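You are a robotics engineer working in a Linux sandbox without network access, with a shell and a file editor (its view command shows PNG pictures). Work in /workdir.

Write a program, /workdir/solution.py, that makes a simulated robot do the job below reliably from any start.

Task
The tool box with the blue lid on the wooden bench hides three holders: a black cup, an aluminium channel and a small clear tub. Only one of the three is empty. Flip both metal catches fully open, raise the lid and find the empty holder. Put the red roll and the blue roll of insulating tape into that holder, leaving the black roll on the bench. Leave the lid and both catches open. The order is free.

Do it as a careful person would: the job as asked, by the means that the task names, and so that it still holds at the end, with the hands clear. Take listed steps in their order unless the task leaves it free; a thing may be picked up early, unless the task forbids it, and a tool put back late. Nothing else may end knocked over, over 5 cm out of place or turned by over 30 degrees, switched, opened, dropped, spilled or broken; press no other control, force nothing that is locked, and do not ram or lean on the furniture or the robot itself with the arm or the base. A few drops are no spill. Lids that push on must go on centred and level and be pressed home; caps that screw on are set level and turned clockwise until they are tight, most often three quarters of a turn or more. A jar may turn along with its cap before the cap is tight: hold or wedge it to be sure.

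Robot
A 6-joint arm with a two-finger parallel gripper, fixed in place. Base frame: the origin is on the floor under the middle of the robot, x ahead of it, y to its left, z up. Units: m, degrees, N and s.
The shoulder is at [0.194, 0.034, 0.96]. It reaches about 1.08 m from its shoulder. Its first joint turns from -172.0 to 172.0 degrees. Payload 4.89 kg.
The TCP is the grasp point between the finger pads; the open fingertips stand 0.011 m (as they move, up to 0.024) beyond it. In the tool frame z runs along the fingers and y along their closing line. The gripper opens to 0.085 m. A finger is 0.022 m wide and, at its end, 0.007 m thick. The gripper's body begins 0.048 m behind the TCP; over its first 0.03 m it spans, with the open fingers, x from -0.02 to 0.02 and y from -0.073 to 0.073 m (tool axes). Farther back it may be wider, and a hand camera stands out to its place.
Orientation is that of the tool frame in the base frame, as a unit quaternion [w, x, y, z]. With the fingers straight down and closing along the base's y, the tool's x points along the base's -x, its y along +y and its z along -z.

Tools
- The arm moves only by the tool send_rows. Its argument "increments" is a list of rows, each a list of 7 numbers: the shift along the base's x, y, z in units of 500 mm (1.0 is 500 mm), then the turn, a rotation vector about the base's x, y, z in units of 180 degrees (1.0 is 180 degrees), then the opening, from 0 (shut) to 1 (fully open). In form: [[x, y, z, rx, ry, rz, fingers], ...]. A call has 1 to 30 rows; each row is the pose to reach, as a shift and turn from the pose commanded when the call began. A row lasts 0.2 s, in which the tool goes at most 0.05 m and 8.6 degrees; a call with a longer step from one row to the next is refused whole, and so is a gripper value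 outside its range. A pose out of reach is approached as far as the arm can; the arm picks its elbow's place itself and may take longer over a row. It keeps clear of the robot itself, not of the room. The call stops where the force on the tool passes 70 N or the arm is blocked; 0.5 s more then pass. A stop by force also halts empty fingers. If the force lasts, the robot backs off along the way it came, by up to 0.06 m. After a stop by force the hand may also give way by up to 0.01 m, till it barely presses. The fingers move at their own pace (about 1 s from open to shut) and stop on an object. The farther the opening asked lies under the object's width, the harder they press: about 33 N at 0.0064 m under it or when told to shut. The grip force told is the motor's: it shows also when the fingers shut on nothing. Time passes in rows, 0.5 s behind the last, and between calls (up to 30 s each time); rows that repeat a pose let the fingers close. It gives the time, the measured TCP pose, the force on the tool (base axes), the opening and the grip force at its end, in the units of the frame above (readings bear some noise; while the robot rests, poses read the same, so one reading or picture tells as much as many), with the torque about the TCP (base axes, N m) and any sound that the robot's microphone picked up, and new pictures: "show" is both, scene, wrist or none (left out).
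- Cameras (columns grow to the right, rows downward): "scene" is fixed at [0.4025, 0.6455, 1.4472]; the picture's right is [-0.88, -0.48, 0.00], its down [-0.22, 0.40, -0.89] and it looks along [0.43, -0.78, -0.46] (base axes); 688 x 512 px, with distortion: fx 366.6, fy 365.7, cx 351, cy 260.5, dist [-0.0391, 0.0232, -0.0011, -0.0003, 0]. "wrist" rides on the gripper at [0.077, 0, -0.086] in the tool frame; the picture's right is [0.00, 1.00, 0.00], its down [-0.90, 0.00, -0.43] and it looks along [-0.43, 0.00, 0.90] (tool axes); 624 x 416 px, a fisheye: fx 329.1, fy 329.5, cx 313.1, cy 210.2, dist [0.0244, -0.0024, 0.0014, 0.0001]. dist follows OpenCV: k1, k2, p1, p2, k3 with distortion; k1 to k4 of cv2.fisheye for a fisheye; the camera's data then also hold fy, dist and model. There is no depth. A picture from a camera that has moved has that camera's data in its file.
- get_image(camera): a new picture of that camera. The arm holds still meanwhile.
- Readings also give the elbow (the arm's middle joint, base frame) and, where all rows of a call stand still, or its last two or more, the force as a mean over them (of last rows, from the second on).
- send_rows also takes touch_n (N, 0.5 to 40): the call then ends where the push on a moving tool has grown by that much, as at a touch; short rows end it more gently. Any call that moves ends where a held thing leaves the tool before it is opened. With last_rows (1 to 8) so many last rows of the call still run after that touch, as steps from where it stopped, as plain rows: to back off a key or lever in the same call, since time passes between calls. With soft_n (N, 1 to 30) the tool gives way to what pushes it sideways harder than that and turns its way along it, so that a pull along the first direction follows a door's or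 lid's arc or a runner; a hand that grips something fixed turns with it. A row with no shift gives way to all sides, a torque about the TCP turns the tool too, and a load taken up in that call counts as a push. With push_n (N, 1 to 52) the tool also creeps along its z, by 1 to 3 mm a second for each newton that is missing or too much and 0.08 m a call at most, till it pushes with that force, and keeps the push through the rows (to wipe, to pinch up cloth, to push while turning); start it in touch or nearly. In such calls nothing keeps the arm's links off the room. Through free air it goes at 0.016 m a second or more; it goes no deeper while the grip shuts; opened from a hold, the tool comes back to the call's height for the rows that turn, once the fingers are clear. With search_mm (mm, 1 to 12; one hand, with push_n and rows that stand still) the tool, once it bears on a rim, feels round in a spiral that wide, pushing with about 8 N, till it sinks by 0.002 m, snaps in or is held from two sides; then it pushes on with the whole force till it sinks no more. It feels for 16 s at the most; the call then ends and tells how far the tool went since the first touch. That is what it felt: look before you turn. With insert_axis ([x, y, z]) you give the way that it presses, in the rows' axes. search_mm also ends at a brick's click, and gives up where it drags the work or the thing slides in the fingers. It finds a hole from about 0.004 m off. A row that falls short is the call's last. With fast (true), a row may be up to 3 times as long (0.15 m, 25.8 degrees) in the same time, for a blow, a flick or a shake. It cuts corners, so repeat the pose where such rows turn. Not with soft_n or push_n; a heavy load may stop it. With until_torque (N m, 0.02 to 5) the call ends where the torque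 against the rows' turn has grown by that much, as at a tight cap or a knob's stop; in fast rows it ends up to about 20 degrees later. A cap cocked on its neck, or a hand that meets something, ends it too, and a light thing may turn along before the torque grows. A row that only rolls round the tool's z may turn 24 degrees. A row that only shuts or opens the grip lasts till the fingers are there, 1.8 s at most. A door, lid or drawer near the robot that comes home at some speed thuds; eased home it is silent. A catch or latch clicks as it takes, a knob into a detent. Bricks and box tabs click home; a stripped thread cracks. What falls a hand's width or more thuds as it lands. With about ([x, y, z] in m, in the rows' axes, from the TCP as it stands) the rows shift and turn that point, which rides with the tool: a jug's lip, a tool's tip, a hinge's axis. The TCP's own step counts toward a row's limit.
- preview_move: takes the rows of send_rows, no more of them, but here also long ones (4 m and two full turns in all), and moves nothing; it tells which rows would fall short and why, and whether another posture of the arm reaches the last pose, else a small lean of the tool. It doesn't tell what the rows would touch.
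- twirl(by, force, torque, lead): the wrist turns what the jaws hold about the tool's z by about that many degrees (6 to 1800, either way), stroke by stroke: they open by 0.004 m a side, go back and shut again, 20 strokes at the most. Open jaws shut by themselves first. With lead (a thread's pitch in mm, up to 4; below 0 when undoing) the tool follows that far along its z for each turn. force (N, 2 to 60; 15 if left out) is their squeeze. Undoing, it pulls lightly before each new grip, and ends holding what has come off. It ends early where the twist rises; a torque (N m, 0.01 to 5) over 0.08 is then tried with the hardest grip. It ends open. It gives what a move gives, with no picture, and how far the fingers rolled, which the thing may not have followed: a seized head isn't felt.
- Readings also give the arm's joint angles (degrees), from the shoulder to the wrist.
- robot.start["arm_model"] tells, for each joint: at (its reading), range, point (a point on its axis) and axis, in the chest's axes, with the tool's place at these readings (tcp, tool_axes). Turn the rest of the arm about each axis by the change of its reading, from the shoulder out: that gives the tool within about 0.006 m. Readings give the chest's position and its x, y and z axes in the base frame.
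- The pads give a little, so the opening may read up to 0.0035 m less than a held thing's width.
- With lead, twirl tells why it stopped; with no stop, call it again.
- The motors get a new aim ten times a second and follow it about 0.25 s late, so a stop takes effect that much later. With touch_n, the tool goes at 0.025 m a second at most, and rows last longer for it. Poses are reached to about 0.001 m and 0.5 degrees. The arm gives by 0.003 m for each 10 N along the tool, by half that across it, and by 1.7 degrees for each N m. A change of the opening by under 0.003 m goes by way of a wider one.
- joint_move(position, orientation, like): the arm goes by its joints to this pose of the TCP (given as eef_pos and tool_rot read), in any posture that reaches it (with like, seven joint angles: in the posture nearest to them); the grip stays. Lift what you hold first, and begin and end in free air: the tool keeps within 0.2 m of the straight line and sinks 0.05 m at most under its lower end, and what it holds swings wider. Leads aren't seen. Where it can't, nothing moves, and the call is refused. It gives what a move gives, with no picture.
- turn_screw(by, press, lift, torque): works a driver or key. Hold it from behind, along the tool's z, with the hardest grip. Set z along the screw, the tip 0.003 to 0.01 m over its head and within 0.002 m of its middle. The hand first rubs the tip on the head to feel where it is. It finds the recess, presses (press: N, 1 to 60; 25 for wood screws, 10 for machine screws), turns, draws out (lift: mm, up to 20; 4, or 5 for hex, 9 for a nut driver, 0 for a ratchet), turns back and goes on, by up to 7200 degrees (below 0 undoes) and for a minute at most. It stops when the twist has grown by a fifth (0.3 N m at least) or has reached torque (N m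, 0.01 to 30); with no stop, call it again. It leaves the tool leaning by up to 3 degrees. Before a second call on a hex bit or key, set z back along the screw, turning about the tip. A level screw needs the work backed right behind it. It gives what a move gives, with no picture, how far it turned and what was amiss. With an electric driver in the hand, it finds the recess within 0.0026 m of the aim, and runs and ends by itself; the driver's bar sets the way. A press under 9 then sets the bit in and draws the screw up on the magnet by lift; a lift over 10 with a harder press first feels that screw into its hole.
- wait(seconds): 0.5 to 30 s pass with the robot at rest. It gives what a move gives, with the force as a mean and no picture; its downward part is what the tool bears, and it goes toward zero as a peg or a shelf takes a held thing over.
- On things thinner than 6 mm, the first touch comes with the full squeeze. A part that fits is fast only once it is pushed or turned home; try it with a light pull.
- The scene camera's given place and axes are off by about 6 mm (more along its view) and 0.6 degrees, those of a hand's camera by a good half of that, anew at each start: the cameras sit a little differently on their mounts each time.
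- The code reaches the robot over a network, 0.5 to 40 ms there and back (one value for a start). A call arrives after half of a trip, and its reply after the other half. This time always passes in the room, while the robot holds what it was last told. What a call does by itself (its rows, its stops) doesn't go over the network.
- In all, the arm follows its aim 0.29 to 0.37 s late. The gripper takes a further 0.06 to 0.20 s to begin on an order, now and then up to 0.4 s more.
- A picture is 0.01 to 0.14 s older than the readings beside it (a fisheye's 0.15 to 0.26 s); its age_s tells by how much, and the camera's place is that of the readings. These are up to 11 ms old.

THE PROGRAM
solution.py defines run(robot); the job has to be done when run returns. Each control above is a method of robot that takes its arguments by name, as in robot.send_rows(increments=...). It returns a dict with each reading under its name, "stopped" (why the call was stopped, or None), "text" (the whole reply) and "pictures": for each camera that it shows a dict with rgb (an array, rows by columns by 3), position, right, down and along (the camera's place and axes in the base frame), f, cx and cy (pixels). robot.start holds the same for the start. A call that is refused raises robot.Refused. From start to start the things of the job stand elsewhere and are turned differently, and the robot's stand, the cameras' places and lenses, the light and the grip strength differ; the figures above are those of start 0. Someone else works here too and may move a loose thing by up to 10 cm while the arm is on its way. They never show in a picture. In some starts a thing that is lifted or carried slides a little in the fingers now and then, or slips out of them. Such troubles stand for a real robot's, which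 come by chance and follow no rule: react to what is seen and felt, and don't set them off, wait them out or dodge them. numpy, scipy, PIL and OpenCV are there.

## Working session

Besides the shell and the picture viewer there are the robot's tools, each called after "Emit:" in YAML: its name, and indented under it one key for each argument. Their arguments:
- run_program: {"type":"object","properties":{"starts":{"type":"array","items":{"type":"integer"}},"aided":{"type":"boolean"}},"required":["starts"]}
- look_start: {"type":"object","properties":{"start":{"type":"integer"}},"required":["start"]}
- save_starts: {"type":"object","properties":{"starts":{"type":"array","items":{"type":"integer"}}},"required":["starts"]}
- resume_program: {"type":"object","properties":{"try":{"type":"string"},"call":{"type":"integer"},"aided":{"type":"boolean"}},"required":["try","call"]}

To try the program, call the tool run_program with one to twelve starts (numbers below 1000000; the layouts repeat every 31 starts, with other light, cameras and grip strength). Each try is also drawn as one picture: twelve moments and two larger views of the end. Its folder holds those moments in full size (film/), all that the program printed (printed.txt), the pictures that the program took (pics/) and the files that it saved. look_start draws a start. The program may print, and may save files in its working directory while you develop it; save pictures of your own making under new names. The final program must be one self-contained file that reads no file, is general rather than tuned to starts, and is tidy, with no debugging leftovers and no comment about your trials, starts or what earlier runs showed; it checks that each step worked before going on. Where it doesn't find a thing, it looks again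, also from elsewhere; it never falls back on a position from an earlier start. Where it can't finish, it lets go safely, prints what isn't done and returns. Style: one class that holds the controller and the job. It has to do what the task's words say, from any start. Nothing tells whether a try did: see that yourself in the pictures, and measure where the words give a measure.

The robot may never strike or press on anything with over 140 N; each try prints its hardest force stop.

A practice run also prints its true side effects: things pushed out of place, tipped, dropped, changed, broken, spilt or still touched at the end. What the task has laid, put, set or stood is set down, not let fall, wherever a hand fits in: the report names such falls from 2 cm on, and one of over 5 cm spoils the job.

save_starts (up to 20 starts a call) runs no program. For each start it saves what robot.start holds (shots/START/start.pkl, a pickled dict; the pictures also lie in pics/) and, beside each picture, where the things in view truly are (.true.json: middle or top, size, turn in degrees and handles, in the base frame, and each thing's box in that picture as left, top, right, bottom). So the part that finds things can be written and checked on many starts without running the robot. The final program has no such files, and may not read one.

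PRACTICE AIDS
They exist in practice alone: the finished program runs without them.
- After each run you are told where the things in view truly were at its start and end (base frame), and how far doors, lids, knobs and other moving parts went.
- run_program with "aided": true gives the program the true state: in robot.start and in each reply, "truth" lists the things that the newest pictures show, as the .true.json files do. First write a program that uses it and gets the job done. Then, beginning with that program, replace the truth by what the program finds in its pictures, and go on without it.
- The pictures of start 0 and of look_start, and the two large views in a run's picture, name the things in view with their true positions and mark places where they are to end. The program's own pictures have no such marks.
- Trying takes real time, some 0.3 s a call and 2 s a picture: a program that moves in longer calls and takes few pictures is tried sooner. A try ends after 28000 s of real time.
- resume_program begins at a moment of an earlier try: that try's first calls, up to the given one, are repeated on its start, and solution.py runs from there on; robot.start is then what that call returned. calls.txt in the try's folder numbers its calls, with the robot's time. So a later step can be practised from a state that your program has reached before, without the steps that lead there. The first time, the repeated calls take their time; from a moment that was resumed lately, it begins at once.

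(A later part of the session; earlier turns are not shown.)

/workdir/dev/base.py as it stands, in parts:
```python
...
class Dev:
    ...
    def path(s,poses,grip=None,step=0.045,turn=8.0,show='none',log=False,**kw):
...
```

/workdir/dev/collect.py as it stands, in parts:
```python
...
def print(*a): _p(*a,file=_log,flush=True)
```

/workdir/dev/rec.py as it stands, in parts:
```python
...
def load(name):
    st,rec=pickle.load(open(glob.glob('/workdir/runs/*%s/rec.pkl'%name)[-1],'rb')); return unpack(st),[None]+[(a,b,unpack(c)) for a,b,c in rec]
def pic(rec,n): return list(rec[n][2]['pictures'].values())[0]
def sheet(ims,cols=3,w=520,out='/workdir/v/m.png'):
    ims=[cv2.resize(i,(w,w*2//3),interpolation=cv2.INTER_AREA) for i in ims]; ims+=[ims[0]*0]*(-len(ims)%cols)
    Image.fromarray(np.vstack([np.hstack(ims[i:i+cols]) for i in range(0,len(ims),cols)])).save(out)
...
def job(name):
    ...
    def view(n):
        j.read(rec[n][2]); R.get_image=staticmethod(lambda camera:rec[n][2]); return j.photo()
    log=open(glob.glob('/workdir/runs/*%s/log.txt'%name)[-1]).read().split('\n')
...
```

```bash
cd /workdir; sed -i 's/j.read(rec\[n\]\[2\]); R.get/j.read(next((rec[k][2] for k in range(n,0,-1) if rec[k][0]=="send_rows"),st)); R.get/' dev/rec.py; python /tmp/a.py
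```

```text
(array([0.5884, 0.5639, 0.7813]), np.float64(0.3335311747042932)) 0.6129984855651855 true 0.5935 0.5655 .785
010_start127 85 [(array([-0.0008,  0.    , -0.0052]), np.float64(0.65)), (array([-0.0008, -0.0002, -0.0034]), np.float64(0.65)), (array([ 0.0241, -0.0048,  0.2559]), np.float64(0.43))]
010_start127 122 [(array([-0.002 ,  0.0018, -0.0165]), np.float64(0.27)), (array([0.0351, 0.009 , 0.0034]), np.float64(0.65)), (array([0.0334, 0.0086, 0.0816]), np.float64(0.5))]
010_start127 156 [(array([-0.0015,  0.0015, -0.0338]), np.float64(0.26)), (array([0.0339, 0.0101, 0.0129]), np.float64(0.66)), (array([0.0333, 0.0086, 0.0816]), np.float64(0.51))]
010_start127 192 [(array([-0.0008,  0.0012, -0.0375]), np.float64(0.27)), (array([0.0373, 0.0081, 0.018 ]), np.float64(0.67)), (array([0.037 , 0.0081, 0.0216]), np.float64(0.67))]
010_start103 97 [(array([-0.0018,  0.0022, -0.0038]), np.float64(0.69)), (array([-0.0017,  0.0022, -0.0039]), np.float64(0.69)), (array([ 0.0234, -0.0034,  0.2845]), np.float64(0.43))]
010_start103 128 [(array([ 0.0008,  0.0008, -0.0315]), np.float64(0.31)), (array([0.033 , 0.0148, 0.0101]), np.float64(0.67)), (array([0.0328, 0.015 , 0.0094]), np.float64(0.67))]
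010_start103 159 [(array([-0.0018,  0.0025, -0.0075]), np.float64(0.27)), (array([0.0354, 0.0129, 0.0141]), np.float64(0.63)), (array([0.0353, 0.013 , 0.0141]), np.float64(0.63))]
010_start103 186 [(array([-0.001 ,  0.0018, -0.0135]), np.float64(0.34)), (array([0.0379, 0.0109, 0.0214]), np.float64(0.62)), (array([0.0383, 0.0106, 0.0164]), np.float64(0.62))]
010_start103 214 [(array([-0.0015,  0.0018, -0.009 ]), np.float64(0.37)), (array([0.0384, 0.0101, 0.0202]), np.float64(0.58)), (array([0.0384, 0.0102, 0.0216]), np.float64(0.58))]
010_start103 243 [(array([-0.0005,  0.0028, -0.006 ]), np.float64(0.35)), (array([0.0388, 0.0105, 0.0107]), np.float64(0.58)), (array([0.0372, 0.0114, 0.0516]), np.float64(0.52))]
10  [ 0.2 -1.   1.3] 0.47 [ 1.1 -1.1  0. ] 0.79 [-9.1  0.5  0.1] 0.44
9  [-1.5  1.4 -1.4] 0.51 [0.6 0.9 0. ] 0.82 [-9.7 -0.2 -0.2] 0.50
11  [-1.3 -0.7  1. ] 0.50 [ 0.1 -1.3  0. ] 0.81 [-7.1  1.1 -0. ] 0.43
13  [0.3 0.3 1.2] 0.50 [ 1.2 -0.5  0.1] 0.81 [-6.2  3.8 -0.3] 0.43
2  [-1.1 -1.8 -1.3] 0.50 [-0.3 -0.9  0. ] 0.83 [-9.1 -3.6 -0.3] 0.46
20  [-1.1  0.5  1.1] 0.50 [-0.1 -1.3  0.1] 0.82 [-5.1 -0.5 -1.9] 0.39
22  [-3.5 -0.8 -0.8] 0.55 [-1.2 -0.5  0. ] 0.80 [-9.3 -1.  -0.3] 0.50
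24  [-1.1  0.8  1.1] 0.51 [-0.3  0.7  0.1] 0.82 [-6.1  4.2 -0.3] 0.43
26  [-3.   0.4 -1.3] 0.53 [-1.5 -0.3  0. ] 0.80 [-10.7  -1.    0. ] 0.51
29  [-1.7  0.7  1.2] 0.50 [ 0.  -0.3  0.1] 0.81 [-7.5  1.2 -1.8] 0.38
3  [-0.8  0.4  1.5] 0.50 [0.1 0.9 0.1] 0.82 [-7.7  4.   0. ] 0.43
31  [-2.2 -1.1  1. ] 0.54 [-1.2 -0.9 -0. ] 0.82 [-9.1  1.3 -1.1] 0.45
```

```bash
cd /workdir; sed -n '/^    228 /,$p' runs/010_start127/log.txt | grep -E 'image|rows' | cut -c1-80 | head -12; sed -n '/^    150 /,/^    200 /p' runs/010_start103/log.txt | cut -c1-150 | grep -vE 'plan_pick|^>'; python dev/rec.py 010_start127:231,233,236 010_start103:153,167,180,195,208,214
```

```text
    228 t512 4 rows  [-0.0968, -0.0334, 0.2417] F [-0.6, -0.7, 0.0] gap 0.0 q 72
    229 t514 3 rows  [-0.0968, -0.0334, 0.2416] F [0.4, 1.1, -1.0] gap 0.0847 q 
    230 t517 10 rows  [-0.1862, -0.3516, 0.31] F [-0.4, -0.5, -0.2] gap 0.0847 q
    231 image
    232 t519 6 rows  [-0.0568, -0.3006, 0.3037] F [-0.1, 0.4, -0.1] gap 0.0847 q
    233 image
    234 t522 10 rows  [-0.1976, -0.004, 0.3078] F [-0.5, 0.4, -1.1] gap 0.0847 q
    235 image
    236 t525 14 rows  [-0.1878, -0.5337, 0.3103] F [0.2, 0.2, -0.5] gap 0.0847 q
    237 image
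    238 t530 22 rows  [-0.1876, 0.3424, 0.3088] F [0.4, -0.4, 0.7] gap 0.0847 q 
    239 image
    150 t270 7 rows  [-0.0712, -0.4439, 0.1275] F [-0.2, 0.3, 0.0] gap 0.0852 q 34.6 158.0 
    151 t272 3 rows  [-0.0713, -0.444, 0.1275] F [-0.5, -0.3, 0.0] gap 0.0341 q 34.6 158.0 
    152 image
    153 t273 4 rows  [-0.0598, -0.4486, 0.0657] F [0.1, -0.4, -0.6] gap 0.0338 q 36.6 158.2 
    154 t276 9 rows T3 [-0.0608, -0.4494, 0.028] F [0.3, 0.5, -0.4] gap 0.0338 q 39.9 158.1 
    155 t278 3 rows  [-0.0608, -0.4494, 0.028] F [0.1, 0.9, -0.4] gap 0.0167 q 39.9 158.1 
    156 t279 3 rows  [-0.0608, -0.4479, 0.0649] F [-0.1, 0.2, -0.7] gap 0.0167 q 37.1 158.2 
    157 t281 8 rows  [-0.112, -0.2727, 0.0652] F [0.6, -0.4, -1.2] gap 0.0167 q 71.6 144.4 
    158 t285 15 rows  [-0.0583, 0.078, 0.1515] F [-0.5, -0.1, -0.5] gap 0.0167 q 60.4 170.9 
    159 image
  = fit_tub [[0.5802, 0.629, 0.7844], 0.3151] 
    160 t287 3 rows  [-0.0571, 0.07, 0.111] F [0.4, 0.1, -0.7] gap 0.0167 q 64.1 170.9 
    161 t288 21 rows T3 [-0.0558, 0.0683, 0.0933] F [-1.0, -0.2, 0.0] gap 0.0167 q 65.2 170.8 ["stopped in row 7: the force on the tool changed by as 
! set_down RuntimeError('the roll did not come to rest where it should')
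! stow RuntimeError('the roll did not come to rest where it should')
    162 t290 3 rows  [-0.0569, 0.0674, 0.1339] F [-1.0, -0.3, -0.5] gap 0.0167 q 62.1 170.7 
    163 t295 20 rows  [-0.0582, -0.4473, 0.0634] F [-0.2, -0.1, 0.6] gap 0.0 q 36.1 158.2 
! recover RuntimeError('the roll slipped out of the fingers')
    164 t298 3 rows  [-0.0582, -0.4473, 0.0635] F [0.2, -0.1, 0.1] gap 0.0852 q 36.1 158.2 
    165 t300 10 rows  [-0.1895, -0.3561, 0.3093] F [-0.1, 0.2, -0.9] gap 0.0852 q 73.3 164.7 
    166 image
  = search [0.9214, 0.2939, 0.8689] 
    167 t302 5 rows  [-0.0998, -0.3634, 0.3117] F [0.0, -0.6, -0.1] gap 0.0852 q 44.2 165.1 
    168 image
    169 t304 6 rows  [-0.1743, -0.338, 0.3047] F [-0.6, 0.4, -0.5] gap 0.0852 q 81.1 165.2 
    170 image
    171 t306 5 rows  [-0.232, -0.4268, 0.3063] F [-0.5, 0.0, -0.8] gap 0.0852 q 83.7 165.1 
    172 image
    173 t307 6 rows  [-0.1934, -0.4946, 0.3111] F [-0.4, 0.2, 0.3] gap 0.0852 q 52.7 165.2 
    174 image
    175 t309 5 rows  [-0.127, -0.4503, 0.3181] F [0.4, -0.3, -0.2] gap 0.0852 q 21.6 165.0 
    176 image
  = locate None {'red': [0.9215, 0.2939, 0.8689]}
  = map_clutter None 4712
    177 t312 7 rows  [-0.0753, -0.4419, 0.1258] F [0.2, -0.4, -0.2] gap 0.0852 q 36.1 157.8 
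    178 t314 3 rows  [-0.0753, -0.4419, 0.1261] F [-0.2, 0.3, 0.1] gap 0.0344 q 36.2 157.8 
    179 image
    180 t316 4 rows  [-0.062, -0.4433, 0.065] F [0.1, 0.3, -0.8] gap 0.0344 q 37.9 158.2 
    181 t318 9 rows T3 [-0.061, -0.4466, 0.0299] F [-0.2, -0.2, 0.4] gap 0.0344 q 39.9 158.1 
    182 t320 3 rows  [-0.061, -0.4466, 0.03] F [-0.3, -0.4, 0.6] gap 0.0172 q 39.9 158.1 
    183 t321 3 rows  [-0.064, -0.4432, 0.0647] F [-0.5, 0.7, -0.4] gap 0.0172 q 38.7 158.1 
    184 t323 7 rows  [-0.1097, -0.2726, 0.0649] F [0.2, -0.5, -0.8] gap 0.0172 q 71.4 144.9 
    185 t327 15 rows  [-0.0562, 0.0708, 0.1515] F [0.3, 0.0, -0.9] gap 0.0166 q 60.6 171.1 
    186 image
  = fit_tub [[0.5884, 0.6205, 0.7718], 0.3152] 
    187 t329 4 rows  [-0.0568, 0.0557, 0.1091] F [-0.4, -0.5, 0.2] gap 0.0166 q 64.5 171.1 
    188 t331 21 rows T3 [-0.0583, 0.0561, 0.0952] F [0.4, 0.4, 1.7] gap 0.0166 q 66.0 171.0 ["stopped in row 6: the force on the tool changed by as mu
! set_down RuntimeError('the roll did not come to rest where it should')
! stow RuntimeError('the roll did not come to rest where it should')
    189 t332 3 rows  [-0.0589, 0.054, 0.1328] F [0.2, -0.7, 0.1] gap 0.0166 q 63.1 170.9 
    190 t337 19 rows  [-0.0625, -0.4441, 0.0666] F [0.2, 0.0, -0.4] gap 0.0166 q 38.1 158.0 
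    191 t339 12 rows T3 [-0.061, -0.4441, 0.0447] F [0.5, 0.6, 0.2] gap 0.0 q 39.5 158.1 ["stopped in row 8: the force on the tool changed by as much 
! recover RuntimeError('the roll slipped out of the fingers')
    192 t342 3 rows  [-0.0616, -0.4435, 0.0446] F [-0.4, 0.2, 0.2] gap 0.0849 q 39.9 158.1 
    193 t344 10 rows  [-0.1884, -0.3534, 0.3083] F [-0.2, 0.8, -0.9] gap 0.0849 q 73.2 165.0 
    194 image
  = search [0.9154, 0.3061, 0.8689] 
    195 t346 5 rows  [-0.0965, -0.352, 0.312] F [0.2, -0.3, -0.2] gap 0.0849 q 44.6 165.0 
    196 image
    197 t348 6 rows  [-0.1682, -0.3281, 0.3063] F [0.1, 0.3, -0.5] gap 0.0849 q 80.6 164.8 
    198 image
    199 t350 5 rows  [-0.2271, -0.413, 0.3056] F [-0.3, 0.0, 0.2] gap 0.0849 q 84.6 165.1 
    200 imageTraceback (most recent call last):
  File "/workdir/dev/rec.py", line 19, in <module>
    im=pic(rec,int(n))['rgb'].copy(); cv2.putText(im,name[-3:]+':'+n,(5,20),0,0.6,(255,255,0),2); ims.append(im)
       ~~~^^^^^^^^^^^^
  File "/workdir/dev/rec.py", line 10, in pic
    def pic(rec,n): return list(rec[n][2]['pictures'].values())[0]
                           ~~~~~~~~~~~~~~~~~~~~~~~~~~~~~~~~~~~~^^^
IndexError: list index out of range
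```

```bash
cd /workdir; python dev/rec.py 010_start127:231,233,235 010_start103:166,186,194; python - <<'E'
import sys; sys.path.insert(0,'dev')
from rec import *
for name in ('010_start103','010_start127'):
    st,rec=load(name); held=None
    for n,r in enumerate(rec):
        if r and r[0]=='send_rows':
            g=r[2]['finger_gap']; shut=r[1]['increments'][-1][-1]==0
            if shut and g>0.01 and held is None: held=r[2]['clock']; gs=[]
            if held is not None: gs.append((round(g*1e3,1),r[2]['finger_force']))
            if held is not None and (g<0.005 or not shut): print(name,n,'held %.0f s'%(r[2]['clock']-held),'LOST' if shut else 'set',gs); held=None
E
```

```text
010_start103 60 held 9 s set [(17.2, 33.4), (17.2, 33.7), (16.8, 33.9), (16.8, 33.7), (22.7, 0.0)]
010_start103 103 held 20 s set [(17.7, 33.8), (17.7, 33.8), (17.3, 34.2), (17.3, 33.5), (17.3, 33.8), (17.3, 33.9), (16.7, 34.0), (16.7, 33.8), (22.9, 0.1)]
010_start103 134 held 21 s set [(16.6, 33.7), (16.6, 33.3), (16.6, 34.2), (16.6, 34.0), (16.6, 34.0), (16.6, 33.9), (16.6, 33.9), (16.3, 33.4), (16.3, 34.2), (22.1, 0.1)]
010_start103 163 held 18 s LOST [(16.7, 33.6), (16.7, 33.8), (16.7, 33.8), (16.7, 34.1), (16.7, 33.7), (16.7, 33.2), (16.7, 33.8), (0.0, 27.5)]
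010_start103 191 held 20 s LOST [(17.2, 33.7), (17.2, 34.0), (17.2, 33.9), (16.6, 33.7), (16.6, 33.7), (16.6, 34.1), (16.6, 33.5), (16.6, 33.9), (0.0, 27.2)]
010_start103 218 held 18 s set [(17.1, 34.1), (17.1, 33.7), (17.1, 33.9), (17.1, 34.1), (17.1, 34.1), (16.9, 33.9), (16.9, 33.9), (22.7, 0.0)]
010_start103 247 held 18 s set [(16.3, 33.9), (16.3, 33.7), (16.3, 33.1), (16.3, 33.3), (16.3, 33.6), (15.9, 33.6), (15.9, 33.8), (21.9, 0.0)]
010_start127 93 held 40 s set [(17.7, 43.8), (17.7, 43.9), (17.2, 43.5), (17.2, 43.6), (16.8, 43.4), (16.8, 44.2), (16.8, 43.6), (15.9, 43.3), (16.6, 44.1), (16.6, 43.2), (16.6, 44.1), (16.6, 43.9), (22.3, 0.0)]
010_start127 128 held 36 s set [(18.2, 44.1), (18.2, 43.6), (17.3, 43.1), (17.3, 44.4), (17.3, 44.0), (17.3, 43.5), (17.2, 43.5), (17.2, 43.8), (16.8, 43.4), (16.8, 43.7), (22.8, 0.0)]
010_start127 164 held 39 s set [(17.4, 43.3), (17.4, 44.1), (17.4, 44.0), (17.4, 43.6), (17.4, 43.7), (17.4, 43.3), (17.4, 43.7), (17.4, 43.5), (16.7, 44.2), (16.7, 43.4), (16.7, 44.1), (16.7, 43.8), (22.8, 0.1)]
010_start127 200 held 40 s set [(17.2, 43.5), (17.0, 43.5), (17.0, 43.7), (17.0, 43.9), (16.3, 43.4), (16.3, 43.8), (16.3, 43.7), (16.3, 43.7), (16.3, 43.6), (16.3, 43.6), (16.3, 43.8), (16.3, 43.4), (22.1, 0.0)]
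010_start127 227 held 16 s LOST [(16.9, 43.7), (17.4, 44.2), (17.4, 44.2), (17.4, 44.1), (0.0, 35.9)]
```

View /workdir/v/m.png

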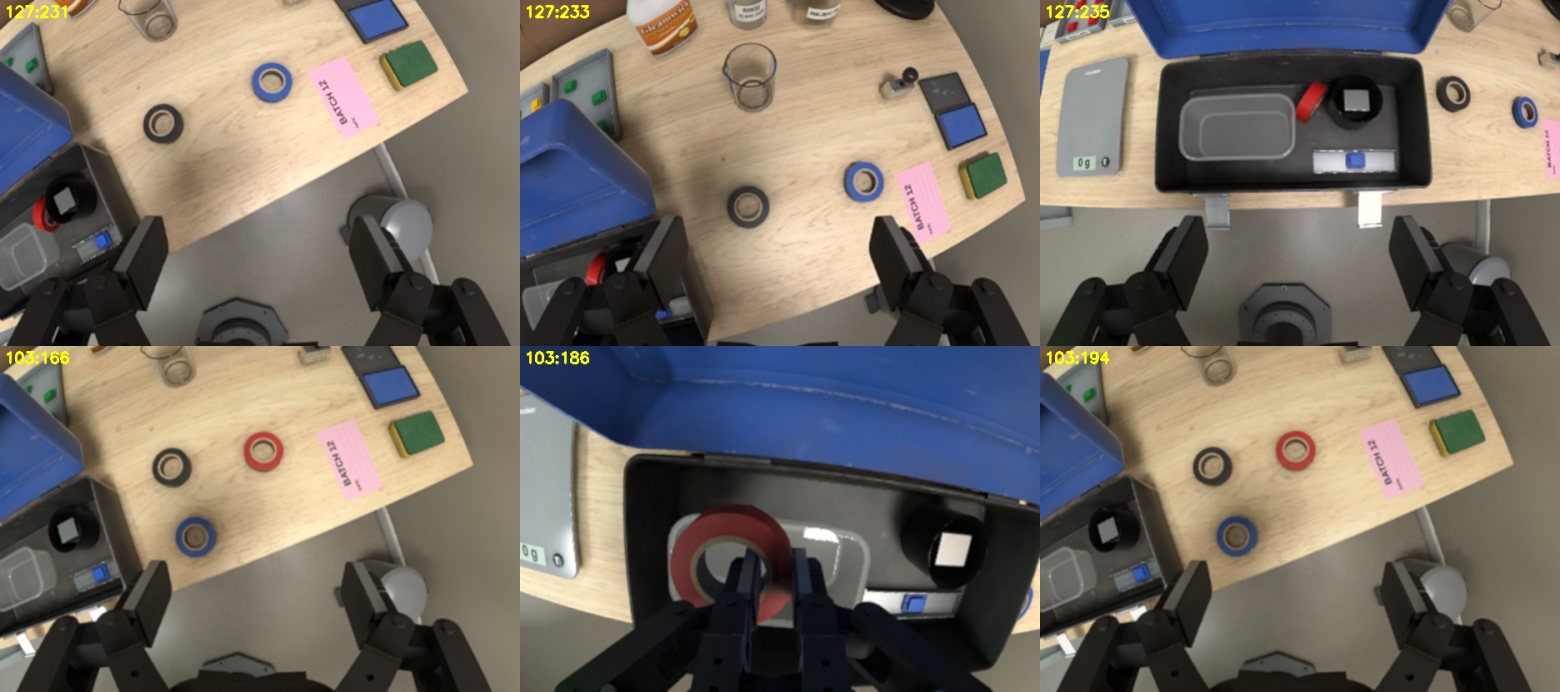

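```bash
cd /workdir; python - <<'E'
import sys; sys.path.insert(0,'dev')
from rec import *
ims=[]
for name in ('010_start103','010_start127'):
    st,rec=load(name); held=None
    for n,r in enumerate(rec):
        if r and r[0]=='get_image' and held is not None: 
            im=pic(rec,n)['rgb'][150:400,130:490].copy(); cv2.putText(im,name[-3:]+':%d'%n,(5,20),0,0.6,(255,255,0),2); ims.append(im)
        if r and r[0]=='send_rows':
            g=r[2]['finger_gap']; shut=r[1]['increments'][-1][-1]==0
            if shut and g>0.01 and held is None: held=r[2]['eef_pos'][2]
            if held is not None and (g<0.005 or not shut): print(name,n,'LOST' if shut else 'set',round(r[2]['eef_pos'][2]-held,4)); held=None
sheet(ims,4,360)
E
```

```text
010_start103 60 set 0.0
010_start103 103 set 0.0028
010_start103 134 set 0.0015
010_start103 163 LOST 0.0354
010_start103 191 LOST 0.0147
010_start103 218 set 0.0015
010_start103 247 set 0.008
010_start127 93 set 0.004
010_start127 128 set 0.006
010_start127 164 set 0.0017
010_start127 200 set -0.0021
010_start127 227 LOST 0.1306
```

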